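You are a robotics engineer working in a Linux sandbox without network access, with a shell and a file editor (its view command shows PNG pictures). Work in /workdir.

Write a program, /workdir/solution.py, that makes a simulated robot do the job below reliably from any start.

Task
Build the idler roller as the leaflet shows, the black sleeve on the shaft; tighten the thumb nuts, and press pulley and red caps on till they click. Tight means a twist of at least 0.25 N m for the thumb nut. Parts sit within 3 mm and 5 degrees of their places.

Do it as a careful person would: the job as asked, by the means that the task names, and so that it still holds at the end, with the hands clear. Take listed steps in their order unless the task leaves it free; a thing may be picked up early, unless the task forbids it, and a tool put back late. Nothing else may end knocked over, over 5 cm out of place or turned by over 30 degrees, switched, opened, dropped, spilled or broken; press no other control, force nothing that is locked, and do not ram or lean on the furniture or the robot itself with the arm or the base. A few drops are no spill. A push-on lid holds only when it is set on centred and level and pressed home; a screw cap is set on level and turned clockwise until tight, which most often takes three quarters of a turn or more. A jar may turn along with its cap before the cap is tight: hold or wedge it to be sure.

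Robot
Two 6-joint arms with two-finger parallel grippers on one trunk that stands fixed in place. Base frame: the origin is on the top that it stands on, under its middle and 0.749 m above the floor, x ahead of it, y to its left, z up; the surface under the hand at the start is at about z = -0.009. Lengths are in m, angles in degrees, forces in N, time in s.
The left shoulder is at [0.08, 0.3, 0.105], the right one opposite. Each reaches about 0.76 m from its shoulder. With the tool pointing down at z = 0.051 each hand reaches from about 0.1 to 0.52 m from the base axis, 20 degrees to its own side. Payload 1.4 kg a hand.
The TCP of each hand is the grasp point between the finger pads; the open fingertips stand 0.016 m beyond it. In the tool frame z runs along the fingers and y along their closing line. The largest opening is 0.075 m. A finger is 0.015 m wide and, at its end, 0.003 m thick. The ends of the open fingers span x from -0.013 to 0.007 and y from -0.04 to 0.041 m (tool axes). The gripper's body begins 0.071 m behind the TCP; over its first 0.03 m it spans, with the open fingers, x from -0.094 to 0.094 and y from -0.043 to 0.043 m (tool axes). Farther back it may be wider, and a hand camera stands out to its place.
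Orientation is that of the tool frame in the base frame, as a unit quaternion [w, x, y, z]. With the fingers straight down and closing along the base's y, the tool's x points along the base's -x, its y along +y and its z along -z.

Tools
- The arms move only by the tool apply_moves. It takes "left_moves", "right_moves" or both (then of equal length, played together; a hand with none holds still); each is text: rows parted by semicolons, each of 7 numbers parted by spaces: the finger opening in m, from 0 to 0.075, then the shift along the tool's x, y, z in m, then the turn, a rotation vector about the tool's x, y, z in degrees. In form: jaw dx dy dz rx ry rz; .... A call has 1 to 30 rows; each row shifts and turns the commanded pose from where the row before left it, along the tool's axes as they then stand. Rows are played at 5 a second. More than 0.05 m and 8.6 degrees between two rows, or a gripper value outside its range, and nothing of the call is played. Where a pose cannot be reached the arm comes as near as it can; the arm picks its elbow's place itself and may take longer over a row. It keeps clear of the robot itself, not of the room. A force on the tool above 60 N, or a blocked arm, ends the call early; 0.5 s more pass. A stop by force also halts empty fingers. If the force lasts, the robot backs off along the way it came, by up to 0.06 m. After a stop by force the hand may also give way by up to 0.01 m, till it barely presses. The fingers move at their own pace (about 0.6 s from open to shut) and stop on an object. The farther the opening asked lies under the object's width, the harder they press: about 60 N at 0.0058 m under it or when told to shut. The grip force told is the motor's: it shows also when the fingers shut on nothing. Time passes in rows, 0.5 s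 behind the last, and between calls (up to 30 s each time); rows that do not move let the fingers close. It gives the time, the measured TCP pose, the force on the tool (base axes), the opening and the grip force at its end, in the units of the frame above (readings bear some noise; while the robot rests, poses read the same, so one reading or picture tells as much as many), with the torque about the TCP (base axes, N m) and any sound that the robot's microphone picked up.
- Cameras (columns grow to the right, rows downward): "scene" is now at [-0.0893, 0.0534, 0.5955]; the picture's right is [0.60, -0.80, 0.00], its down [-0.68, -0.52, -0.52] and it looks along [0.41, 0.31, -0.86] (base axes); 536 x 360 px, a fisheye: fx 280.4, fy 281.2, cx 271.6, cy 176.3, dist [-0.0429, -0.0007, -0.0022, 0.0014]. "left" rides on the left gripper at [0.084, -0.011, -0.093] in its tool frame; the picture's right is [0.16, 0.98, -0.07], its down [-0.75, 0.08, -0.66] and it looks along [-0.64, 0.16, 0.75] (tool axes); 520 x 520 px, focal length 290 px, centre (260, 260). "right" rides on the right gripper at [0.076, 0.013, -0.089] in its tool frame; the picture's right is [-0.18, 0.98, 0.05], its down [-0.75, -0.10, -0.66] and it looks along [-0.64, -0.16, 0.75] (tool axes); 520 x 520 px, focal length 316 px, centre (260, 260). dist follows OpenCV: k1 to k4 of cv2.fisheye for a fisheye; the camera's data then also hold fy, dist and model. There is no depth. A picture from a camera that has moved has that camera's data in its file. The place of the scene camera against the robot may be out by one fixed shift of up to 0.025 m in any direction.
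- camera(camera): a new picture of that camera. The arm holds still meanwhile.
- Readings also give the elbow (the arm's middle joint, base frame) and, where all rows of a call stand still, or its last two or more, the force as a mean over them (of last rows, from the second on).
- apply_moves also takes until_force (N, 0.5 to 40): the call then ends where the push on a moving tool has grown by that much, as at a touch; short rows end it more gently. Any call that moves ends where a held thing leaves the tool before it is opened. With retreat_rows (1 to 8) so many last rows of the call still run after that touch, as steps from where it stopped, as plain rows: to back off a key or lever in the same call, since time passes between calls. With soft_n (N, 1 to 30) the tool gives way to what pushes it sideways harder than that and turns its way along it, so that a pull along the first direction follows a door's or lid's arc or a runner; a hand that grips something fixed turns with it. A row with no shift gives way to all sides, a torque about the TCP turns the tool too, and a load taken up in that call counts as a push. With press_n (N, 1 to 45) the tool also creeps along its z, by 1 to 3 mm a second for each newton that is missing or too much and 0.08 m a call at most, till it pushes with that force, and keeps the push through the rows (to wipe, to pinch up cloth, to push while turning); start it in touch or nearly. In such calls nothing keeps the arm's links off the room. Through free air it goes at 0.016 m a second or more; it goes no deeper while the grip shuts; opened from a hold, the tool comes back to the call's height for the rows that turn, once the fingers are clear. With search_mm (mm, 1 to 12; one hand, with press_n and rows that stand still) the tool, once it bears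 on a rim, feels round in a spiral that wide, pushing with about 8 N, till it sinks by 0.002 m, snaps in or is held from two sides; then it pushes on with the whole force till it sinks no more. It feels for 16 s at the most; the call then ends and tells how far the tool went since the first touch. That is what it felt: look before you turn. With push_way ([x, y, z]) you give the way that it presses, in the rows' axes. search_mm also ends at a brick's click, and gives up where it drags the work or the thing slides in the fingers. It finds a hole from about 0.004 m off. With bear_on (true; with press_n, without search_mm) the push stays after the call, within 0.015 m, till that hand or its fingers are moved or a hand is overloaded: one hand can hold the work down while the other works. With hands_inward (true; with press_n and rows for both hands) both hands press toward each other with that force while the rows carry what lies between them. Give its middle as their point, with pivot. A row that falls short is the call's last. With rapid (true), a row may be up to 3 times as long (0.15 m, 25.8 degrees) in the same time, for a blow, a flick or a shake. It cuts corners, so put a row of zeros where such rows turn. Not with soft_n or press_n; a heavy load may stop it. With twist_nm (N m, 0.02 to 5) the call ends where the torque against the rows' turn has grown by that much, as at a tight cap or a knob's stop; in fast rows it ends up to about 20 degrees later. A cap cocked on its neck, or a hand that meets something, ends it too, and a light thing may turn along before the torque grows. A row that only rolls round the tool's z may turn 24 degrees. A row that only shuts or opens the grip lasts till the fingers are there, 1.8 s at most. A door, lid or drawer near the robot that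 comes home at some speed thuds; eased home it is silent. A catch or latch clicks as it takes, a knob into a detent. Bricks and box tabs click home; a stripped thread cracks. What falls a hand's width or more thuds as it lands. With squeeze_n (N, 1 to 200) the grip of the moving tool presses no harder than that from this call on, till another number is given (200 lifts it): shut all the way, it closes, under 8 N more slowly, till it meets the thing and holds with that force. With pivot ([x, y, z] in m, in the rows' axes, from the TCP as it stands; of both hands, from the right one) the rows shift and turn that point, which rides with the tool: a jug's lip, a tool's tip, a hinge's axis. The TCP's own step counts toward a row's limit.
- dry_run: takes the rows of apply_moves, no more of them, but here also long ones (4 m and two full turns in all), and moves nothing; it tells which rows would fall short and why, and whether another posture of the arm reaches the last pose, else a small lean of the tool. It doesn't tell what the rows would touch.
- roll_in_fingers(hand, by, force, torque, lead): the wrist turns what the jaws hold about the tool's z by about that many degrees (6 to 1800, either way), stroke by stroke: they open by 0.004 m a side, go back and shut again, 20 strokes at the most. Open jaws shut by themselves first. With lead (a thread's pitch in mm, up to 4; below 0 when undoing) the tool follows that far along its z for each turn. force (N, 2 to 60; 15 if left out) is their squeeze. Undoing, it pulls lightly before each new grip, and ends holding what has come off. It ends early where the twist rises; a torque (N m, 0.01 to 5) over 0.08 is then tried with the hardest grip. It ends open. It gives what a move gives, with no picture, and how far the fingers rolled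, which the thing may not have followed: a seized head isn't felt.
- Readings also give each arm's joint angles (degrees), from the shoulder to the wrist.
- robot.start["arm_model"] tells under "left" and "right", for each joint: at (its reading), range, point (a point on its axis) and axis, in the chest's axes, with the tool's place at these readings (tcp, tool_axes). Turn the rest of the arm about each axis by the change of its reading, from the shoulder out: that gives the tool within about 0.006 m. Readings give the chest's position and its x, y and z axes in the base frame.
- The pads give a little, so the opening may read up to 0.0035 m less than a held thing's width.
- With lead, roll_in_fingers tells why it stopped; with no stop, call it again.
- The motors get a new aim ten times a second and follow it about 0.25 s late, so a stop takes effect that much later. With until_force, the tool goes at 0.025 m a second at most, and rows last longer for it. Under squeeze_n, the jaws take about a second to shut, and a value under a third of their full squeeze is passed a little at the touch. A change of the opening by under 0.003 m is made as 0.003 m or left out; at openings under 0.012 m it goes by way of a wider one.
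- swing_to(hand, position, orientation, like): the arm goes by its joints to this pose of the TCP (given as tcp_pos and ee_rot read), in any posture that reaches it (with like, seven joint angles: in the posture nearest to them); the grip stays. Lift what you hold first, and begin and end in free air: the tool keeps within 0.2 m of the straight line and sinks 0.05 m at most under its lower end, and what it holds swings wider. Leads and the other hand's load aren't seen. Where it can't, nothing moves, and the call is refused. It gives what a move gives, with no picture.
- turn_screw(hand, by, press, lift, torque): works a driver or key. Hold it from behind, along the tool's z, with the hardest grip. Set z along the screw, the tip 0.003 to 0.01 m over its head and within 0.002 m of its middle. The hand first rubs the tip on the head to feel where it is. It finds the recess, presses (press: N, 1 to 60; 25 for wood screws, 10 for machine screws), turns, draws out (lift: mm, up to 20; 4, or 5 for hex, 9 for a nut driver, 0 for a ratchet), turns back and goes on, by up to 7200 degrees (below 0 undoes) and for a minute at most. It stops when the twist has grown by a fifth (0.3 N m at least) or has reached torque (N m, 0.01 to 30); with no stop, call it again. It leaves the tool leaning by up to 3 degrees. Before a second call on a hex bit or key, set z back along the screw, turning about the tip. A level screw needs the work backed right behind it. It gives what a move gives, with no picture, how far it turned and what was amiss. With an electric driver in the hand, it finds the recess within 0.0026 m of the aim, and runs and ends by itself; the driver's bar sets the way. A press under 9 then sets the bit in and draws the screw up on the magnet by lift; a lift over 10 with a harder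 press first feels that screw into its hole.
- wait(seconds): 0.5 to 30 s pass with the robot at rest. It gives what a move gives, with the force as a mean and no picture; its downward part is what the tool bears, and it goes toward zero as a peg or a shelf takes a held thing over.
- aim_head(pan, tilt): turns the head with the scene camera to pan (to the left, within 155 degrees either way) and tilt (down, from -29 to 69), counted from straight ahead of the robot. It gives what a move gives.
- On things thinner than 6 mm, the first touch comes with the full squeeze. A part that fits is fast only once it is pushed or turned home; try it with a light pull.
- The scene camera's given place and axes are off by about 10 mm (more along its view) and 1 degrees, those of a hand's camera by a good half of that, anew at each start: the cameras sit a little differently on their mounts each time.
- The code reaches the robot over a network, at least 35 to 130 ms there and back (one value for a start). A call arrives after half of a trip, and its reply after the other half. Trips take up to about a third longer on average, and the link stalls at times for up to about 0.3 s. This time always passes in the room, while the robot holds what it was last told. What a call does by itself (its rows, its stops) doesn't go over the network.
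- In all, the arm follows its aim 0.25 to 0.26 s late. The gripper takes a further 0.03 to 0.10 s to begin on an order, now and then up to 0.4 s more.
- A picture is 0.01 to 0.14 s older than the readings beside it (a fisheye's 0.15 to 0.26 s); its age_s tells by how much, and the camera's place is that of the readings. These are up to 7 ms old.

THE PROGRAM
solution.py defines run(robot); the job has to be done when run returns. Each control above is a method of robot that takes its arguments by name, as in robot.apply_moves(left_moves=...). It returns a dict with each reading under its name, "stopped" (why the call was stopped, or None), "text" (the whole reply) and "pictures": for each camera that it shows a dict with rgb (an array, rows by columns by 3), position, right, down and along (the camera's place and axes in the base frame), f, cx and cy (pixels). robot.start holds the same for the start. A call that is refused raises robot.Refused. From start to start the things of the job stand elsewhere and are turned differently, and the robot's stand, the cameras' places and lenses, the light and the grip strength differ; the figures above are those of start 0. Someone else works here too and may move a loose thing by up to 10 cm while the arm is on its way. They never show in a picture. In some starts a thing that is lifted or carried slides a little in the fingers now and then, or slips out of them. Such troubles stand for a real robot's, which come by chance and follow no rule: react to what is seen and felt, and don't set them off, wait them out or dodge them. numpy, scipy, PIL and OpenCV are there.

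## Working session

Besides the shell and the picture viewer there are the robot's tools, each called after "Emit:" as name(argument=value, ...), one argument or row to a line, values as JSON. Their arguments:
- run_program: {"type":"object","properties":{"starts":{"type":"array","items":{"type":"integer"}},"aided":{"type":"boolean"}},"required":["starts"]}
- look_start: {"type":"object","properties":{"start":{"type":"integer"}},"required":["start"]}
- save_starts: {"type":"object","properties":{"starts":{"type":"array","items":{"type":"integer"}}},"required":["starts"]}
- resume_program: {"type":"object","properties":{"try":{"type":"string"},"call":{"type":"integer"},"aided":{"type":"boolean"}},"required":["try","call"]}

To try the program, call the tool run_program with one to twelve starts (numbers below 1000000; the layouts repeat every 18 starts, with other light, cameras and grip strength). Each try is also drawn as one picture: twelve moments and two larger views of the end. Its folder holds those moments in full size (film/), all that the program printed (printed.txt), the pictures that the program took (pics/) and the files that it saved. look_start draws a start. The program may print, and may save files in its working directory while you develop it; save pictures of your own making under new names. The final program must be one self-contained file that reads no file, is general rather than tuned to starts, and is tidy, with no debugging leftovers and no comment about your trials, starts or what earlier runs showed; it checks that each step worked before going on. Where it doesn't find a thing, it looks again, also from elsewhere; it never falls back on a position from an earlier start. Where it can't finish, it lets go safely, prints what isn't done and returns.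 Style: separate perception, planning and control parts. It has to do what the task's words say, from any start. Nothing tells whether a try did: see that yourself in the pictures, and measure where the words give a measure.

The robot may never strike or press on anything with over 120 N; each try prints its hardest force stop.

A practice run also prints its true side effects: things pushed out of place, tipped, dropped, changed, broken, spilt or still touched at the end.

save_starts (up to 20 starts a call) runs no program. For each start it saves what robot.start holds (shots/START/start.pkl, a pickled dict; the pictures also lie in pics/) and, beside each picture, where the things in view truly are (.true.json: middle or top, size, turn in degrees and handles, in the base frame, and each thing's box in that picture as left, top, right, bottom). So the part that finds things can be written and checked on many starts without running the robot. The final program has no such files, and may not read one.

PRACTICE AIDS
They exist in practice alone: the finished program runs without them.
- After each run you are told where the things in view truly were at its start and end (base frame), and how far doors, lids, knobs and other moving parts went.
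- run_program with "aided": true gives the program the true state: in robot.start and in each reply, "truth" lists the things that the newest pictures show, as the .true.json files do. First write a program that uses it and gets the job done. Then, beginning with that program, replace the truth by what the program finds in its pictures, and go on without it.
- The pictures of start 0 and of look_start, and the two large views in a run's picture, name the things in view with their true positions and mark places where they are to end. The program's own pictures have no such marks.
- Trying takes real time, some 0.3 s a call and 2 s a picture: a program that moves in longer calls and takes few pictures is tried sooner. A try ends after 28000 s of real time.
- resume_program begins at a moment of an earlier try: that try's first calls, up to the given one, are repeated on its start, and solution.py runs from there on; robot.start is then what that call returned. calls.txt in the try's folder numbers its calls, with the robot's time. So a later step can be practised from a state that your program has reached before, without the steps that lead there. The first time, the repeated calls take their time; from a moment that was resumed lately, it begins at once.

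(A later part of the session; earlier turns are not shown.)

```bash
cd /workdir && for r in 015 016 017; do echo == $r; awk '/^def main/{f=1} f' runs/${r}_start13/solution.py | grep -v "^CK" | cut -c1-220 | head -16; done; grep -h "rel \|TRUTH\|turned" runs/016_start13/log.txt runs/017_start13/log.txt| sed 's/  */ /g; s/ trail.*//; s/bed (.*belief//' | cut -c1-130 | head -24;  grep -h "turned\|TRUTH\|>>" runs/018_start13/log.txt| sed 's/  */ /g; s/ trail.*//; s/bed (.*belief//' | cut -c1-160 | head -16
```

```text
== 015
def main(b):
    s=b.belief.scale;arm=b.arms['right'];thing=b.belief.all(NUT)[0];g=NUT.grasps[5]
    def tool(spin,z): return b.bed.pose@pose((PEDESTAL_X*s,-STUD_Y*s,z),rot(Z*spin))@g
    here=inv(b.bed.pose)@arm.tool@inv(g);s0=bearing(here[:,0]);z=here[2,3]
    sp=s0+np.arange(-240,241,8.);ok=np.isfinite(b.planner.strain('right',np.array([tool(x,z) for x in sp])));lo=hi=30
    while ok[lo-1]: lo-=1
    while ok[hi+1]: hi+=1
    log('range',sp[lo]-s0,sp[hi]-s0);at=30
    for k in range(8):
        for part in np.array_split(np.arange(at,lo-1,-1),2):
            path=[b.belief.joints('right',tool(sp[i],z-2)) for i in part]
            try: arm.play(arm.aims_along(path),path,0,twist_nm=.45)
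            except Trouble as e: pass
            log('  turned',difference(arm.tool,tool(sp[part[-1]],z)).round(1),arm.force,arm.moment,arm.width)
            if not arm.aim_known: break
        stop=not arm.aim_known;arm.held={};arm.set_jaws(38);arm.renew_aim()
== 016
def main(b):
    s=.957;arm=b.arms['right'];thing=b.belief.all(NUT)[0];g=NUT.grasps[5]
    def tool(spin,z): return b.bed.pose@pose((PEDESTAL_X*s,-STUD_Y*s,z),rot(Z*spin))@g
    here=inv(b.bed.pose)@arm.tool@inv(g);s0=bearing(here[:,0]);z=here[2,3]
    sp=s0+np.arange(-240,241,8.);ok=np.isfinite(b.planner.strain('right',np.array([tool(x,z) for x in sp])));lo=hi=30
    while ok[lo-1]: lo-=1
    while ok[hi+1]: hi+=1
    log('range',sp[lo]-s0,sp[hi]-s0);at=30
    for k in range(10):
        for part in np.array_split(np.arange(at,lo-1,-1),2):
            path=[b.belief.joints('right',tool(sp[i],z-2)) for i in part]
            try: arm.play(arm.aims_along(path),path,0,twist_nm=.15)
            except Trouble as e: pass
            log('  turned',difference(arm.tool,tool(sp[part[-1]],z)).round(1),arm.force,arm.moment,arm.width)
            if not arm.aim_known: break
        stop=not arm.aim_known
== 017
def main(b):
    s=.957;arm=b.arms['right'];thing=b.belief.all(NUT)[0];g=NUT.grasps[5]
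    def tool(spin,z): return b.bed.pose@pose((PEDESTAL_X*s,-STUD_Y*s,z),rot(Z*spin))@g
    here=inv(b.bed.pose)@arm.tool@inv(g);s0=bearing(here[:,0]);z=here[2,3]
    sp=s0+np.arange(-240,241,8.);ok=np.isfinite(b.planner.strain('right',np.array([tool(x,z) for x in sp])));lo=hi=30
    while ok[lo-1]: lo-=1
    while ok[hi+1]: hi+=1
    log('range',sp[lo]-s0,sp[hi]-s0);at=30
    for k in range(10):
        for part in np.array_split(np.arange(at,lo-1,-1),2):
            path=[b.belief.joints('right',tool(sp[i],z-2)) for i in part]
            try: arm.play(arm.aims_along(path),path,0,twist_nm=.4)
            except Trouble as e: pass
            log('  turned',difference(arm.tool,tool(sp[part[-1]],z)).round(1),arm.force,arm.moment,arm.width)
            if not arm.aim_known: break
        stop=not arm.aim_known
 185 330.4 turned [ 0.5 0.2 0.4 -0.2 0.2 110.3] [ 1.2 -0.8 0.3] [ 0.19 0.05 -0.03] 22.7
 189 333.7 TRUTH thumb nut (array([ 54.9, -26.7, 58. ]), 15.0, 0)  [ 54.34 -26.79 56.83]
 185 333.9 turned [-2. -1.1 -0.4 -0.5 0.3 1.9] [-3.5 -3.4 -0.2] [0.01 0.17 0.05] 22.7
 186 337.7 turned [-1.5 1.7 0.5 0.7 -0.3 2.1] [2.7 2.2 2. ] [-0.1 -0.1 0.06] 22.7
 185 333.5 turned [-1.9 -1.2 -0.5 -0.4 0.1 2. ] [-2.9 -2.5 -0.2] [-0.06 0.2 0.05] 22.7
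 186 337.3 turned [-1.5 1.7 0.4 0.7 -0. 2. ] [2.3 1.6 1.8] [ 0.04 -0.23 0.06] 22.7
 190 347.0 TRUTH thumb nut (array([ 54.9, -26.7, 57. ]), 145.0, 0)  [ 54.36 -26.78 56. ]
 198 359.6 turned [-1.8 -0.9 -0.8 -0.6 0.6 2. ] [-3.1 -2.8 0.5] [0.06 0.18 0.02] 22.7
 199 363.4 turned [-1. 1.2 0. 0.5 -0.1 1.9] [2.1 0.4 1.3] [ 0.23 -0.19 0.09] 22.7
 203 372.9 TRUTH thumb nut (array([ 54.9, -26.7, 57. ]), -85.0, 0)  [ 54.36 -26.78 55.56]
 205 378.5 turned [-1.2 0.1 -0.4 -0.3 0.6 1.9] [-1.7 -1.7 1.3] [-0.08 0.26 0.04] 22.2
 206 382.3 turned [-0.6 0.6 0.4 0.3 -0.2 2.2] [2.1 1.8 0.7] [ 0.07 -0.3 0.06] 22.2
 210 392.0 TRUTH thumb nut (array([ 54.9, -26.7, 56. ]), 47.0, 0)  [ 54.36 -26.78 54.74]
 216 402.2 turned [-1.7 -0.5 -1.5 -0.5 0.8 1.8] [-3. -2.8 -0.1] [-0.01 0.19 0.06] 22.7
 217 406.4 turned [ 0.1 -0.2 -0.5 0.3 -0.2 4. ] [4.1 0.6 1.2] [ 0.05 -0.01 0.54] 22.2
 221 416.2 TRUTH thumb nut (array([ 54.9, -26.7, 56. ]), -162.0, 0)  [ 54.34 -26.78 54.31]
 223 421.9 turned [-1.3 0.4 -0.4 -0.6 0.7 3.7] [-3.7 -3.6 0.8] [ 0.03 -0.01 0.2 ] 22.6
 224 425.7 >> apply_moves {'twist_nm': 0.4} stopped in row 13 (right hand): the torque grew by the amount asked; the commanded pose is now the measured one
 224 425.7 turned [-2.2 0.4 -0.3 0.4 -0.6 46.6] [-3.6 -1.5 0.3] [-0.16 0.08 -0.29] 22.7
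 228 434.2 TRUTH thumb nut (array([ 54.9, -26.7, 56. ]), -171.0, 0)  [ 54.37 -26.79 54.48]
```

```bash
cd /workdir && wc -l src/*.py dev/*.py && cat src/a_geometry.py src/c_parts.py
```

```text
   161 src/a_geometry.py
   205 src/b_solids.py
   157 src/c_parts.py
   437 src/d_vision.py
   248 src/e_belief.py
   198 src/f_planning.py
   160 src/g_control.py
   179 src/h_scene.py
    68 src/i_handling.py
    41 dev/base0.py
   142 dev/collect007.py
    15 dev/conv007.py
    15 dev/ed.py
   177 dev/eng0.py
    29 dev/fitbed.py
    29 dev/fitbed2.py
    55 dev/fitfing.py
    63 dev/fitfing2.py
    63 dev/fitfing3.py
    45 dev/fitfing4.py
    73 dev/fitparts.py
    80 dev/harness.py
    98 dev/kin0.py
    20 dev/kinerr.py
    40 dev/kinerr2.py
    59 dev/kinpool.py
    29 dev/ld.py
    39 dev/lib.py
    23 dev/show.py
    18 dev/testdet.py
    11 dev/testhead.py
     7 dev/world.py
    40 dev/x0.py
    21 dev/x1.py
    26 dev/x2.py
    15 dev/x3.py
    17 dev/x4.py
    25 dev/x4a.py
    37 dev/x5.py
    14 dev/x6.py
    22 dev/x7.py
    43 dev/x8.py
    43 dev/x9.py
  3287 total
"""Builds the idler roller with two arms, guided by the hand cameras.

Lengths are in mm and angles in degrees; poses are 4 x 4 matrices in the base frame.
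The file has five parts: models, perception, planning, control and the job.
"""
import functools
import itertools
from dataclasses import dataclass

import cv2
import numpy as np
from numpy.lib.stride_tricks import sliding_window_view
from scipy.linalg import block_diag
from scipy.spatial.distance import cdist
from scipy.spatial.transform import Rotation

cv2.setNumThreads(1)


class Trouble(Exception):
    """A step did not work."""


# ======================================================================================
# Models: geometry
# ======================================================================================

X, Y, Z = np.eye(3)


def norm(v):
    return np.linalg.norm(v, axis=-1)


def unit(v):
    v = np.asarray(v, float)
    return v / np.maximum(norm(v), 1e-12)[..., None]


def rot(vector):
    """Rotation matrix of a rotation vector."""
    return cv2.Rodrigues(np.radians(np.asarray(vector, float)))[0]


def rotvec(matrix):
    return Rotation.from_matrix(matrix[:3, :3]).as_rotvec(degrees=True)


def pose(position=(0, 0, 0), matrix=np.eye(3)):
    result = np.eye(4)
    result[:3, :3], result[:3, 3] = matrix, position
    return result


def turn(vector):
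    return pose(matrix=rot(vector))


def inv(frame):
    return pose(-frame[:3, :3].T @ frame[:3, 3], frame[:3, :3].T)


def apply(frame, points):
    return np.asarray(points, float) @ frame[:3, :3].T + frame[:3, 3]


def shifted(frame, shift):
    return pose(frame[:3, 3] + shift, frame[:3, :3])


def turned(frame, vector, about=None):
    """The frame turned by a rotation vector of the base frame, about a point or itself."""
    about = frame[:3, 3] if about is None else np.asarray(about)
    return pose(about, rot(vector)) @ shifted(frame, -about)


def swing(a, b):
    """The smallest rotation vector that takes direction a to direction b."""
    axis = np.cross(a, b)
    return unit(axis) * np.degrees(np.arctan2(norm(axis), np.dot(a, b)))


def angle(a, b):
    return np.degrees(np.arccos(np.clip(unit(a) @ unit(b), -1, 1)))


def bearing(v):
    return np.degrees(np.arctan2(v[1], v[0]))


def heading(yaw):
    return rot(Z * yaw)[:, 0]


def gap(a, b):
    """Distance and angle between two poses."""
    cosine = (np.sum(a[:3, :3] * b[:3, :3]) - 1) / 2
    return norm(a[:3, 3] - b[:3, 3]), np.degrees(np.arccos(np.clip(cosine, -1, 1)))


def line(a, b, step, turn_step=6.0):
    """Poses on the straight way from a (left out) to b."""
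    shift, vector = b[:3, 3] - a[:3, 3], rotvec(b @ inv(a))
    count = max(1, int(np.ceil(max(norm(shift) / step, norm(vector) / turn_step))))
    return [shifted(turned(a, vector * k / count), shift * k / count) for k in range(1, count + 1)]


# ======================================================================================
# Models: the arms
# ======================================================================================

SIDES = {"left": 1, "right": -1}
DOWN = np.diag([-1.0, 1.0, -1.0])
JOINT_LOW = np.array([-148, -88, -88, -178, -88, -118.0])
JOINT_HIGH = np.array([148, 118, 85, -2, 88, 118.0])
JOINT_AXES = (Z, Y, Y, Y, X, Z)
LINKS = ((0, 0, 0), (20, 0, 0), (0, 0, 264), (245, 0, 60), (0, 0, -74), (0, 0, 0))
WRIST_TO_TOOL = pose((-44, 0, -166.3), DOWN)


def arm_base(side):
    return np.array([60.0, 300.0 * SIDES[side], 105.0])


def link_frames(side, joints):
    frames, frame = [], pose(arm_base(side))
    for link, axis, value in zip(LINKS, JOINT_AXES, joints):
        frame = frame @ pose(link, rot(axis * value))
        frames.append(frame)
    return frames


def forward(side, joints):
    return link_frames(side, joints)[-1] @ WRIST_TO_TOOL


def jacobian(side, joints, point):
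    """Shift of a point on the hand, and turn of the hand, for a degree of each joint."""
    frames = link_frames(side, joints)
    axes = np.array([frame[:3, :3] @ axis for frame, axis in zip(frames, JOINT_AXES)])
    levers = point - np.array([frame[:3, 3] for frame in frames])
    return np.hstack([np.radians(np.cross(axes, levers)), axes]).T


def inverse(side, tools):
    """Joint angles for a tool pose, or an array of poses; not a number where out of reach."""
    x, y, z = np.moveaxis((tools @ inv(WRIST_TO_TOOL))[..., :3, 3] - arm_base(side), -1, 0)
    yaw = np.arctan2(y, x)
    a, b, c = np.moveaxis(tools[..., :3, :3] @ DOWN, (-2, -1), (0, 1))
    a, b = np.cos(yaw) * a + np.sin(yaw) * b, np.cos(yaw) * b - np.sin(yaw) * a
    pitch, lean, roll = np.arctan2(a[2], c[2]), np.arcsin(np.clip(-b[2], -1, 1)), np.arctan2(b[0], b[1])
    out = np.hypot(x, y) - LINKS[1][0] - LINKS[4][2] * np.sin(pitch)
    up = z - LINKS[4][2] * np.cos(pitch)
    upper, fore, span = norm(LINKS[2]), norm(LINKS[3]), np.hypot(out, up)
    span = np.where((span > 50) & (span < upper + fore), span, np.nan)
    shoulder = np.arctan2(out, up) - np.arccos((upper**2 + span**2 - fore**2) / (2 * upper * span))
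    elbow = (np.pi - np.arccos((upper**2 + fore**2 - span**2) / (2 * upper * fore))
             - np.arctan2(LINKS[3][0], LINKS[3][2]))
    return np.degrees(np.stack([yaw, shoulder, elbow, pitch - shoulder - elbow, lean, roll], -1))


# ======================================================================================
# Models: the hand and the parts, at their nominal size
# ======================================================================================

TIP = 15.0
FINGER_RAILS = np.array([
    [(7.0, 0.0, TIP), (8.7, 0.9, -11.2), (8.2, 3.6, -51.7), (6.2, 5.3, -63.6)],
    [(7.0, 2.8, TIP), (6.8, 7.8, -11.2), (7.3, 25.1, -51.7), (6.5, 26.0, -63.6)],
    [(-5.1, 1.2, TIP), (-26.2, 4.7, -9.0), (-49.6, 12.4, -35.0), (-79.1, 21.0, -63.0)],
    [(-5.1, 0.0, TIP), (-26.2, 0.7, -9.0), (-49.6, 2.4, -35.0), (-79.1, 6.0, -63.0)]])

PEDESTAL_X, STUD_Y, AXIS_Z, STUD_TOP = 56.8, 28.0, 35.3, 59.8
SHELL_HALF, SHAFT_HALF, HEAD, SLEEVE_HALF, PULLEY_HALF = 15.2, 83.0, 5.0, 40.0, 8.1
EAR, ARCH, NIPPLE_TOP, NUT_HEIGHT, RED_HEIGHT = 11.6, 17.4, 25.1, 20.0, 12.6
TRAY_FLOOR, TRAY_RIM = 4.0, 14.0
LEAFLET_SIZE = (210.0, 96.0, 265.0)     # half width, half depth, height


@functools.lru_cache(maxsize=64)
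def hand_shape(side, opening):
    half, way = opening / 2, SIDES[side]
    fingers = [Finger((FINGER_RAILS + half * Y) * [1, sign, 1]) for sign in (1, -1)]
    plate = Prism(rectangle(-31, 6.6, way * (half - 35.6), way * (half + 23.6)), -69.8, -63.6)
    shape = Shape(fingers + [plate, Prism(rectangle(-80, -8, -47, 47), -110, -72, spacing=20)])
    x, _, z = shape.points.T
    shape.weights *= ((x > -11) | (z > -40)) * (z > -71) * np.where(shape.sharp & (z < -55), 0.4, 1)
    return shape


def mirrored(profile):
    return profile + [(radius, -z) for radius, z in reversed(profile)]


def bed_solids():
    solids = [Prism(rectangle(-99.8, 99.8, -47.8, 47.8), 2.0, 8.7, spacing=4)]
    pedestal = ([(-38.7, 9.3), (38.7, 9.3), (38.7, AXIS_Z)] + arc((0, AXIS_Z), 11.3, 0, -180)
                + [(-38.7, AXIS_Z)])
    for x in (-PEDESTAL_X, PEDESTAL_X):
        solids.append(Prism(pedestal, x - 11.8, x + 11.8, ALONG_X, spacing=2.5))
        solids += [Lathe(rectangle(0, 2.4, AXIS_Z, STUD_TOP), pose((x, y, 0)), facets=20)
                   for y in (-STUD_Y, STUD_Y)]
    return solids


def cap_solids():
    body = ([(38.7, 0.3), (38.7, EAR)] + arc((0, 0), ARCH, 42, 138, 10)
            + [(-38.7, EAR), (-38.7, 0.3)] + arc((0, 0), 11.4, 178.5, 1.5, 12))
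    nipple = [(0, ARCH - 0.2), (2.7, ARCH - 0.2), (2.7, 24.5), (2.1, NIPPLE_TOP), (0, NIPPLE_TOP)]
    holes = [Mouth(3.25, pose((0, y, EAR - 0.25))) for y in (-STUD_Y, STUD_Y)]
    return [Prism(body, -11.8, 11.8, ALONG_X), Lathe(nipple, facets=20)] + holes


def tray_shape(length, width):
    a, b = length / 2, width / 2
    rims = [(-a, a, -b, 3 - b), (-a, a, b - 3, b), (-a, 3 - a, -b, b), (a - 3, a, -b, b)]
    return Shape([Box(-a, a, -b, b, -10, TRAY_FLOOR)] + [Box(*rim, -10, TRAY_RIM) for rim in rims])


def grasps(contact, closing, approach, width, depths, tilts, aside=0.0):
    """Ways to hold a part: (contact point, tool pose from that point, width, awkwardness).

    The fingertips stand a depth beyond the contact, which lies aside along the tool's x.
    """
    axes = np.array([np.cross(closing, approach), closing, approach]).T
    return [(np.array(contact, float), pose(matrix=axes @ rot(Y * tilt)) @ pose((-aside, 0, depth - TIP)),
             width, rank + (tilt / 60)**2) for tilt in tilts for rank, depth in enumerate(depths)]


SPINS = [turn(Z * spin) for spin in range(0, 360, 10)]
HALF_TURN = [np.eye(4), turn(Z * 180)]
SPINS_AND_FLIPS = SPINS + [turn(X * 180) @ spin for spin in SPINS]
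TILTS = range(-50, 51, 10)


@dataclass(eq=False)
class Kind:
    """A kind of part. Its rests are the turns it can lie in, the usual ones first."""

    name: str
    colour: str
    solids: list
    symmetries: list
    rests: list
    holds: list = ()
    count: int = 1
    usual: int = 1
    support: float = 0.6        # least share of its contour that shows as edges
    size_doubt: float = 0.005   # share by which its apparent size misleads about its distance

    def resize(self, scale):
        self.shape = shape = Shape(self.solids, scale)
        inner = np.random.default_rng(0).uniform(shape.low, shape.high, (1500, 3))
        self.core = inner[shape.distance(inner) < -0.8][:40]
        self.grasps = np.array([pose(contact * scale) @ tool for contact, tool, _, _ in self.holds])
        self.widths = np.array([width * scale for _, _, width, _ in self.holds])
        self.awkward = np.array([awkward for _, _, _, awkward in self.holds])
        return self

    @property
    def round(self):
        return len(self.symmetries) >= len(SPINS)

    def lying(self, rest, yaw, floor):
        """The pose of the part as it lies on a floor point."""
        matrix = rot(Z * yaw) @ rot(rest)
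        points = self.shape.points @ matrix.T
        return pose(floor - np.r_[(matrix @ self.shape.middle)[:2], points[:, 2].min()], matrix)

    def nearest(self, frame, other):
        """Of the poses that look the same as frame, the one turned most like other."""
        same = frame @ np.array(self.symmetries)
        best = same[np.argmax(np.sum(same[:, :3, :3] * other[:3, :3], (1, 2)))]
        if self.round:
            return pose(best[:3, 3], rot(swing(other[:3, 2], best[:3, 2])) @ other[:3, :3])
        return best


BED = Kind("bed", "green", bed_solids(), HALF_TURN, [X * 0], support=0.45, size_doubt=0.0015)
SHELL = Kind(
    "shell", "bronze",
    [Lathe(mirrored([(7.4, SHELL_HALF), (14.1, SHELL_HALF), (14.85, 14.45), (14.85, 13.3),
                     (14.1, 12.6), (11.0, 12.6)]), half=True)],
    [np.eye(4), turn(Y * 180)], [X * 90, X * -90, X * 0],
    grasps((0, 9, 0), Z, Y, 30.4, (5, 3), TILTS)
    + grasps((0, 2, 0), X, -Y, 22.0, (1.2,), (0,), aside=-2),
    count=4, usual=2, support=0.52)
SHAFT = Kind(
    "shaft", "grey",
    [Lathe([(0, -SHAFT_HALF), (10.2, -SHAFT_HALF), (10.9, 0.7 - SHAFT_HALF), (10.9, 4.3 - SHAFT_HALF),
            (10.2, HEAD - SHAFT_HALF), (6.95, HEAD - SHAFT_HALF), (6.95, SHAFT_HALF - 1.2),
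            (5.8, SHAFT_HALF), (0, SHAFT_HALF)], spacing=3)],
    SPINS, [X * 90], [hold for way in (Y, -Y) for hold in grasps((0, 0, -3), way, X, 14.0, (6,), TILTS)],
    support=0.45, size_doubt=0.03)
SLEEVE = Kind(
    "sleeve", "grey", [Lathe(mirrored([(7.2, SLEEVE_HALF), (11.6, SLEEVE_HALF), (11.8, 39.8)]), spacing=2.5)],
    SPINS_AND_FLIPS, [X * 90, X * 0], grasps((0, 0, 0), Y, X, 24.0, (11, 7), TILTS, aside=-3))
PULLEY = Kind(
    "pulley", "yellow",
    [Lathe(mirrored([(7.3, 7.3), (8.1, PULLEY_HALF), (19.8, PULLEY_HALF), (20, 7.9), (20, 6),
                     (15.3, 1.4)]), facets=56)],
    SPINS_AND_FLIPS, [X * 90, X * 0], grasps((0, 0, 0), Y, X, 40.0, (9,), TILTS, aside=-1.5))
CAP = Kind(
    "bearing cap", "green", cap_solids(), HALF_TURN, [X * 0, Y * 90],
    grasps((0, -30, 6), X, -Z, 24.0, (4, 2), TILTS), count=2, size_doubt=0.003)
NUT = Kind(
    "thumb nut", "grey",
    [Lathe([(3.3, 0), (7.3, 0), (7.3, 10.5), (12.45, 11.1), (12.45, 19.2), (11.7, NUT_HEIGHT),
            (3.3, NUT_HEIGHT)])],
    SPINS, [X * 0, X * 90, X * 180], grasps((0, 0, 15.5), Y, -Z, 24.5, (4,), TILTS),
    count=4, size_doubt=0.03)
RED_CAP = Kind(
    "red cap", "red", [Lathe([(0, 0), (7, 0), (7, 9.9), (5, RED_HEIGHT), (0, RED_HEIGHT)], facets=32)],
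    SPINS, [X * 0, X * 90, X * 180], grasps((0, 0, 6.5), Y, -Z, 14.0, (3.5, 2), TILTS),
    count=2, support=0.7, size_doubt=0.01)
PARTS = (SHELL, SHAFT, SLEEVE, PULLEY, CAP, NUT, RED_CAP)
```

```bash
cd /workdir && cat src/e_belief.py src/f_planning.py
```

```text
# ======================================================================================
# Perception: what is believed about the arms and the things
# ======================================================================================

LINK_MASSES = ((1, (0, 0, 130), 1.2), (2, (120, 0, 55), 0.9), (3, (20, 0, -65), 0.85), (5, (0, 0, -80), 0.8))
USUAL_TORQUES = np.array([0, 8, 5.5, 0, 0, 0])
SAG = np.array([0, 0.06, 0.11, 0.42, 0.94, 0])     # degrees for each N m that the readings miss
STIFFNESS = np.radians([72, 80, 72, 14, 10, 10])    # N m for each degree that a joint is off its aim


def push_torques(side, joints, point, force):
    return np.degrees(jacobian(side, joints, point)[:3]).T @ force / 1000


def weight_torques(side, joints):
    frames, torques = link_frames(side, joints), np.zeros(6)
    for link, point, mass in LINK_MASSES:
        rise = np.degrees(jacobian(side, joints, apply(frames[link], point))[2, :link + 1])
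        torques[:link + 1] -= rise * mass * 9.81e-3
    return torques


@dataclass(eq=False)
class Thing:
    kind: Kind
    pose: np.ndarray
    built: bool = False
    sightings: int = 0

    @property
    def middle(self):
        return apply(self.pose, self.kind.shape.middle)

    @property
    def solid(self):
        return self.kind.shape, self.pose


class Belief:
    """A Kalman filter over the arms' errors, the kit's size, the table's height and the things' poses."""

    WOBBLE = 0.12   # error of a joint that changes as the joint turns

    def __init__(self):
        self.covariance, self.slots, self.values, self.things = np.zeros((0, 0)), {}, {}, []
        for side in SIDES:
            self.add((side, "offsets"), np.zeros(6), spread((2.5, 2, 2), (2.5, 2.5, 3)))
            self.add((side, "wobble"), np.zeros(6), spread(self.WOBBLE, self.WOBBLE))
            self.add((side, "base"), pose(arm_base(side), rot(Y * -1.2)), spread(4, (0.2, 0.4, 0.1)))
            self.add((side, "hand"), np.eye(4), spread(1.2, 0.4))
        self.add("scale", np.array([0.975]), [[0.035**2]])
        self.add("table", np.array([-5.0]), [[6.0**2]])
        self.resize()

    @property
    def scale(self):
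        return self.values["scale"][0]

    @property
    def table(self):
        return self.values["table"][0]

    def all(self, kind):
        return [thing for thing in self.things if thing.kind is kind]

    def resize(self):
        for kind in (BED, *PARTS):
            kind.resize(self.scale)

    def add(self, key, value, covariance):
        size = len(self.covariance)
        self.slots[key], self.values[key] = slice(size, size + len(covariance)), value
        self.covariance = block_diag(self.covariance, covariance)

    def joint_errors(self, side, joints):
        return (self.values[side, "offsets"] + self.values[side, "wobble"]
                + SAG * (weight_torques(side, joints) - USUAL_TORQUES))

    def stand(self, side):
        return self.values[side, "base"] @ pose(-arm_base(side))

    def tool(self, side, joints):
        """Where the hand truly is at these joint readings."""
        return self.stand(side) @ forward(side, joints + self.joint_errors(side, joints)) @ self.values[side, "hand"]

    def rough_joints(self, side, tools):
        nominal = inv(self.stand(side)) @ tools @ inv(self.values[side, "hand"])
        return inverse(side, nominal) - self.values[side, "offsets"]

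    def joints(self, side, tool):
        """The joint readings at which the hand truly is at this pose."""
        rough = self.rough_joints(side, tool)
        if np.isnan(rough).any():
            raise Trouble("a pose is out of reach")
        return rough + self.values[side, "offsets"] - self.joint_errors(side, rough)

    def arm_moved(self, side, travel):
        slot, kept = self.slots[side, "wobble"], np.exp(-travel / 10)
        self.values[side, "wobble"] *= kept
        self.covariance[slot] *= kept[:, None]
        self.covariance[:, slot] *= kept
        self.covariance[slot, slot] += np.diag(self.WOBBLE**2 * (1 - kept**2))

    def put(self, thing, frame, doubt=spread(40, 20)):
        """Forgets where the thing was."""
        if thing not in self.slots:
            self.add(thing, None, doubt)
        if thing not in self.things:
            self.things.append(thing)
        thing.pose, slot = frame, self.slots[thing]
        self.covariance[slot] = self.covariance[:, slot] = 0
        self.covariance[slot, slot] = doubt

    def shake(self, things, doubt):
        """The things may have moved, all as one with the first."""
        slopes = self.matrix({thing: lever(thing.pose, things[0].pose).T for thing in things})
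        self.covariance += slopes.T @ doubt @ slopes

    def matrix(self, slopes):
        result = np.zeros((len(next(iter(slopes.values()))), len(self.covariance)))
        for key, slope in slopes.items():
            result[:, self.slots[key]] = slope
        return result

    def doubt(self, slopes):
        return slopes @ self.covariance @ slopes.T

    def learn(self, slopes, before, change, after=0):
        """A quantity with these slopes and the covariance before is now changed, with the one after."""
        gain = self.covariance @ slopes.T @ np.linalg.inv(before)
        self.covariance -= gain @ (before - after) @ gain.T
        self.covariance = (self.covariance + self.covariance.T) / 2
        step = gain @ change
        for key, slot in self.slots.items():
            if isinstance(key, Thing):
                key.pose = moved(key.pose, step[slot])
            elif self.values[key].ndim == 2:
                self.values[key] = moved(self.values[key], step[slot])
            else:
                self.values[key] = self.values[key] + step[slot]
        if abs(self.scale - BED.shape.scale) > 0.0004:
            self.resize()

    def constrain(self, slopes, change, noise):
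        slopes = self.matrix(slopes)
        self.learn(slopes, self.doubt(slopes) + noise, change)

    def lay(self, thing, resting, height_doubt, tilt_doubt):
        """The thing has the height over the table and the tilt of this resting pose."""
        self.constrain({thing: np.eye(6)[2:5], "table": [[-1], [0], [0]]}, difference(resting, thing.pose)[2:5],
                       block_diag(height_doubt**2, tilt_doubt[3:5, 3:5]))

    def tie(self, thing, other, frame, doubt):
        """The thing sits on the other one, at about this pose."""
        self.put(thing, frame)
        self.constrain({thing: np.eye(6), other: -lever(frame, other.pose)}, np.zeros(6), doubt)

    def hand_slopes(self, side, joints, frame):
        """How the place of a pose, as reckoned through this arm, depends on the arm's errors."""
        tool, by_joints = self.tool(side, joints), jacobian(side, joints + self.values[side, "offsets"], frame[:3, 3])
        return {(side, "offsets"): -by_joints, (side, "wobble"): -by_joints,
                (side, "base"): -lever(frame, self.values[side, "base"]),
                (side, "hand"): -lever(frame, tool) @ np.kron(np.eye(2), tool[:3, :3])}

    def sight(self, side, joints, eye, thing):
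        """Slopes and covariance of the pose at which a hand camera should see the thing."""
        ray = np.r_[thing.pose[:3, 3] - eye, 0, 0, 0][:, None]
        slopes = self.matrix({**self.hand_slopes(side, joints, thing.pose), thing: np.eye(6),
                              "scale": -ray / self.scale})
        return slopes, self.doubt(slopes) + ray @ ray.T * thing.kind.size_doubt**2 + spread(0.15, 12 / thing.kind.shape.radius)


class Eyes:
    """Takes pictures with the hand cameras and keeps the belief up to date."""

    def __init__(self, robot, belief):
        self.robot, self.belief, self.mounts, self.whites = robot, belief, {}, {}

    def shot(self, camera):
        return self.robot.camera(camera=camera)["pictures"][camera]

    def finger_picture(self, arm):
        """A picture with the stated camera pose in the tool frame."""
        data = self.shot(arm.side)
        mount = inv(forward(arm.side, arm.motors)) @ camera_frame(data)
        return Picture(data["rgb"], data["f"], (data["cx"], data["cy"]), mount)

    def picture(self, arm):
        picture = self.finger_picture(arm)
        picture.white = self.whites[arm.side]
        self.locate(picture, arm)
        return picture

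    def locate(self, picture, arm):
        tool = arm.tool
        picture.camera = tool @ self.mounts[arm.side]
        picture.blockers = [(hand_shape(arm.side, round(arm.width)), tool)]
        for thing, grip in arm.held.items():
            thing.pose = tool @ grip.pose

    def in_front_of(self, picture, thing):
        """The other things that may hide a part of this one."""
        def cone(other):
            return np.degrees(np.arcsin(min(1, other.kind.shape.radius / norm(other.middle - picture.eye))))

        return [other.solid for other in self.belief.things if other is not thing
                and angle(other.middle - picture.eye, thing.middle - picture.eye) < cone(other) + cone(thing)]

    def match(self, picture, thing, doubt, start=None):
        """The thing's fit in the picture, if it is seen about where it is believed to be."""
        blockers = self.in_front_of(picture, thing)
        across = np.cross(np.eye(3), unit(thing.middle - picture.eye))
        reach = min(45, 1.5 + 2.5 * np.sqrt(np.trace(across @ doubt[:3, :3] @ across.T)))
        if start is None:
            fit = track(picture, thing.kind, thing.pose, doubt, reach, blockers)
        else:
            fit = refine(picture, thing.kind.shape, start, thing.pose, doubt, blockers)
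        change = difference(fit.pose, thing.pose)
        seen = (fit.support > 0.85 * thing.kind.support and fit.shown > 0.15
                and change @ np.linalg.solve(doubt, change) < 60
                and (thing.kind.colour == "grey" or looks_like(picture, thing.kind, fit.pose, blockers)))
        return fit if seen else None

    def follow(self, picture, arm, thing, start=None):
        """Whether a thing that is not in the hand is seen; if so, the belief learns from it."""
        slopes, doubt = self.belief.sight(arm.side, arm.joints, picture.eye, thing)
        fit = self.match(picture, thing, doubt, start)
        if fit:
            self.belief.learn(slopes, doubt, difference(fit.pose, thing.pose), fit.covariance)
            self.locate(picture, arm)
            thing.sightings += 1
        return fit

    def follow_held(self, picture, arm, thing):
        """Whether a held thing is seen; if so, its pose in the fingers is corrected."""
        tool = arm.tool
        axes = np.kron(np.eye(2), tool[:3, :3])
        doubt = axes @ arm.held[thing].covariance @ axes.T
        fit, slid = (self.match(picture, thing, doubt + spread(shift, tilt, tool))
                     for shift, tilt in ((0.1, 0.2), ((3, 0.3, 3), (1, 8, 1))))
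        if slid and (not fit or slid.support > fit.support + 0.03):
            fit = slid
        if fit:
            arm.held[thing] = Fit(inv(tool) @ fit.pose, axes.T @ fit.covariance @ axes)
            self.locate(picture, arm)
        return fit


# ======================================================================================
# Planning
# ======================================================================================

BODY_BALLS = np.array([(-84, y, -84, 28) for y in (-33, 0, 33)]
                      + [(x, y, -84, 28) for x in (-56, -28, -4) for y in (-33, 33)]
                      + [(x, y, -95, 24) for x in (15, 45, 78) for y in (-14, 14)]
                      + [(-44, 0, -128, 40), (-44, 0, -166, 44)], float)
POLE_RADIUS = 60.0
WIDE_OPEN, GAP_TO_TAKE, GAP_TO_LEAVE = 75.0, 11.0, 6.0
HARDEST_PUSH = 48.0
PARKED = np.array([0, -10, 22, -12, 0, 0.0])


@functools.lru_cache(maxsize=None)
def hand_balls(opening):
    """Centres and radii of balls that stand for the hand; those on the fingers are mere points."""
    heights = TIP - np.r_[0:30:2.5, 30:79:8]
    finger = np.array([[np.interp(z, rail[::-1, 2], rail[::-1, k]) for k in range(3)] + [0]
                       for rail in [*FINGER_RAILS, *(FINGER_RAILS[:2] + FINGER_RAILS[:1:-1]) / 2] for z in heights])
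    finger[:, 1] += opening / 2
    return np.vstack([finger, finger * [1, -1, 1, 1], BODY_BALLS])


def arm_balls(side, joints):
    shoulder, elbow, wrist = (frame[:3, 3] for frame in link_frames(side, joints)[1:4])
    links = ((arm_base(side) * [1, 1, 0], shoulder), (shoulder, elbow), (elbow, wrist))
    return np.array([[*(a + (b - a) * share), 45] for a, b in links for share in (0.2, 0.4, 0.6, 0.8, 1)])


def joint_margin(joints):
    return np.nan_to_num(np.minimum(joints - JOINT_LOW, JOINT_HIGH - joints).min(-1), nan=-90)


def joint_path(waypoints, pace=1.0):
    """Joint angles in steps of about a row, from the first waypoint (left out) through the others."""
    path = []
    for a, b in zip(waypoints, waypoints[1:]):
        count = max(1, int(np.ceil(norm((b - a) / [4.5, 5, 6, 7, 7, 7]) / pace)))
        path += [a + (b - a) * k / count for k in range(1, count + 1)]
    return path


class Planner:
    """Chooses hand poses and ways that keep clear of everything known."""

    def __init__(self, belief, arms):
        self.belief, self.arms = belief, arms
        self.furniture = []     # (shape, pose, margin) of what never moves

    def clearance(self, side, joints, opening, held={}, ignored=(), alone=False):
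        """Least distance from anything else, for each of a list of joint angles."""
        balls = hand_balls(round(opening))
        for thing, grip in held.items():
            points = thing.kind.shape.points
            points = apply(grip.pose, points[::len(points) // 50 + 1])
            balls = np.vstack([balls, np.c_[points, np.zeros(len(points))]])
        offsets = {name: self.belief.values[name, "offsets"] for name in SIDES}
        balls = np.array([np.vstack([np.c_[apply(self.belief.tool(side, each), balls[:, :3]), balls[:, 3]],
                                     arm_balls(side, each + offsets[side])[7:]]) for each in joints])
        points, radii = balls[..., :3], balls[..., 3]
        distance = np.minimum(points[..., 2] - self.belief.table, norm(points[..., :2]) - POLE_RADIUS)
        things = [(*thing.solid, 0) for thing in self.belief.things if thing not in held and thing not in ignored]
        for shape, frame, margin in things + self.furniture:
            local = apply(inv(frame), points)
            near = norm(local - np.clip(local, shape.low, shape.high)) < radii + margin + 30
            if near.any():
                distance[near] = np.minimum(distance[near], shape.distance(local[near]) - margin)
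        if alone:
            return (distance - radii).min(1)
        other = next(arm for arm in self.arms.values() if arm.side != side)
        theirs = hand_balls(round(other.width))
        theirs = np.vstack([theirs[:-len(BODY_BALLS):5] + [0, 0, 0, 6], BODY_BALLS])
        theirs = np.vstack([np.c_[apply(other.tool, theirs[:, :3]), theirs[:, 3]],
                            arm_balls(other.side, other.joints + offsets[other.side])])
        apart = (cdist(points.reshape(-1, 3), theirs[:, :3]) - theirs[:, 3] - 20).min(1).reshape(distance.shape)
        return (np.minimum(distance, apart) - radii).min(1)

    def strain(self, side, tools):
        """How awkward each hand pose is for the arm; infinite where it cannot be reached."""
        joints = self.belief.rough_joints(side, tools)
        margin = joint_margin(joints)
        body = tools[..., :3, :3] @ BODY_BALLS[:, :3].T + tools[..., :3, 3:]
        from_base = np.linalg.norm(body[..., :2, :] - arm_base(side)[:2, None], axis=-2).min(-1)
        strain = ((np.maximum(12 - margin, 0) / 5)**2 + (np.maximum(170 - from_base, 0) / 25)**2
                  + (np.maximum(-45 - joints[..., 2], 0) / 8)**2 + (joints[..., 5] / 200)**2
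                  + 6 * (1 + tools[..., 2, 2]))
        above = (body[..., 2, :] - BODY_BALLS[:, 3]).min(-1) - self.belief.table
        return np.where((margin > 3) & (from_base > 115) & (joints[..., 2] > -64) & (above > 2), strain, np.inf)

    def choose(self, side, tools, opening, ignored=(), way_in=Z * 25, extra=0, held={}):
        """The cost and index of the best of some hand poses, each come to along the way in."""
        tools = np.array(tools)
        before = tools.copy()
        before[:, :3, 3] += way_in
        costs = (self.strain(side, tools) + self.strain(side, before)) / 2 + extra
        best = (np.inf, None)
        for index in np.argsort(costs)[:60]:
            if costs[index] >= best[0]:
                break
            joints = [self.belief.joints(side, shifted(tools[index], way_in * share)) for share in (0, 0.3, 1)]
            clearance = self.clearance(side, joints, opening, held, ignored, alone=True).min()
            if clearance > -0.7:
                best = min(best, (costs[index] + max(4 - clearance, 0)**2 / 4, index), key=lambda each: each[0])
        return best

    def reach(self, side, thing, frame, grasp, opening, way_in=Z * 25):
        """The cost of holding the thing by this grasp at a pose, and the best of the poses that look the same."""
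        frames = frame @ np.array(thing.kind.symmetries)
        cost, index = self.choose(side, frames @ grasp, opening, [thing], way_in)
        return cost, None if index is None else frames[index]

    def carry(self, side, thing, start, goal):
        """The cost, the grasp's index and the start pose for the best way to take a thing to a goal."""
        kind, best = thing.kind, (np.inf, None, None)
        strains = sum(self.strain(side, frame @ np.array(kind.symmetries) @ kind.grasps[:, None]).min(1)
                      for frame in (start, goal)) + kind.awkward
        for index in np.argsort(strains):
            if strains[index] >= best[0]:
                break
            grasp, width = kind.grasps[index], kind.widths[index]
            cost, frame = self.reach(side, thing, start, grasp, width + GAP_TO_TAKE)
            cost += self.reach(side, thing, goal, grasp, width + GAP_TO_LEAVE)[0] + kind.awkward[index]
            best = min(best, (cost, index, frame), key=lambda each: each[0])
        return best

    def view(self, side, mount, point, distance, yaw=0, pitch=15):
        """A hand pose whose camera sees the point in front of the fingers; yaw is from the arm's own."""
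        outward = bearing(point - arm_base(side))
        tools, extra = [], []
        for tilt, spin, ahead, share in itertools.product(range(0, 61, 5), range(-100, 101, 20), (22, 30), (1, 0.85, 1.2)):
            seen = mount[:3, 3] + rot(Y * -ahead) @ Z * distance * share
            tools.append(pose(point, rot(Z * outward) @ rot(Y * -tilt) @ rot(Z * spin) @ DOWN) @ pose(-seen))
            extra.append(((tilt - pitch) / 15)**2 + ((spin - yaw) / 30)**2 + (ahead > 22) + (share != 1))
        low = np.array(tools)[:, 2, 3] < point[2] + 0.25 * distance
        _, index = self.choose(side, tools, WIDE_OPEN, way_in=Z * -20, extra=np.where(low, np.inf, extra))
        return None if index is None else tools[index]

    def pushing(self, side, point, way, opening, ignored):
        """A hand pose whose fingertips both touch a face at this point, and can push it hard along a level way."""
        tips = np.array([(x, y * (opening / 2 + 1), TIP) for x in (-5, 7) for y in (-1, 1)])
        tools = []
        for rise, yaw, roll in itertools.product(range(15, 66, 5), range(-60, 61, 10), range(0, 360, 180 if opening else 20)):
            along = rot(Z * yaw) @ way * np.cos(np.radians(rise)) - Z * np.sin(np.radians(rise))
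            closing = rot(along * roll) @ unit(np.cross(way, along))
            axes = np.array([np.cross(closing, along), closing, along]).T
            middle = axes @ tips.mean(0)
            tools.append(pose(point - middle - way * ((tips @ axes.T - middle) @ way).max(), axes))
        tools = np.array(tools)
        tools, extra = tools[np.isfinite(self.strain(side, tools))], []
        for tool, joints in zip(tools, self.belief.rough_joints(side, tools)):
            torques = push_torques(side, joints, point, way * HARDEST_PUSH)
            give = torques * (1 / STIFFNESS + SAG)
            extra.append(4 * np.radians(give) @ torques - 6 * tool[2, 2] if joint_margin(joints + give) > 2 else np.inf)
        _, index = self.choose(side, tools, opening, ignored, -20 * way, np.array(extra))
        if index is None:
            raise Trouble(f"the {side} hand cannot get at the end of the shaft")
        return tools[index]

    def parking(self, side):
        """Joint angles at which the arm stands folded and out of the other's way."""
        options = [PARKED + [SIDES[side] * yaw, 0, 0, 0, 0, 0] for yaw in (60, 80, 100, 120, 140, 40, 20, 0)]
        return options[np.argmax(np.minimum(self.clearance(side, options, WIDE_OPEN), 28))]

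    def route(self, arm, goal, margin=20.0):
        """A joint path to the goal angles."""
        start, opening = arm.joints, max(arm.width, arm.opening)
        at_start, at_goal = self.clearance(arm.side, [start, goal], opening, arm.held)
        if at_goal < -2 or joint_margin(goal) < 0:
            raise Trouble(f"the {arm.side} arm has no room where it should go")

        def shortfall(vias):
            path = joint_path([start, *vias, goal], 0.4)
            gone = np.cumsum(norm(np.diff([forward(arm.side, each)[:3, 3] for each in [start, *path]], axis=0)))
            wanted = np.minimum(np.minimum(at_start - 2 + 0.1 * gone, at_goal - 2 + 0.1 * (gone[-1] - gone)), margin)
            return np.max(wanted - self.clearance(arm.side, path, opening, arm.held))

        def ways():
            yield []
            for lift in (4, 8, 13, 20, 30):
                yield [each - [0, lift, 0, 0, 0, 0] for each in (start, goal)]
            random = np.random.default_rng(0)
            for _ in range(40):
                a, b = (each - [0, random.uniform(0, 20), random.uniform(-3, 8), 0, 0, 0] for each in (start, goal))
                drawn_in = random.uniform(0, 1) * np.array([0, 1, 1, 1, 1, 0])
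                yield [a, a + (PARKED - a) * drawn_in, b + (PARKED - b) * drawn_in, b]

        tried = []
        for vias in ways():
            tried.append((shortfall(vias), vias))
            if tried[-1][0] <= 0:
                break
        worst, vias = min(tried, key=lambda each: each[0])
        if worst > 10:
            raise Trouble(f"no free way for the {arm.side} arm")
        return joint_path([start, *vias, goal])
```

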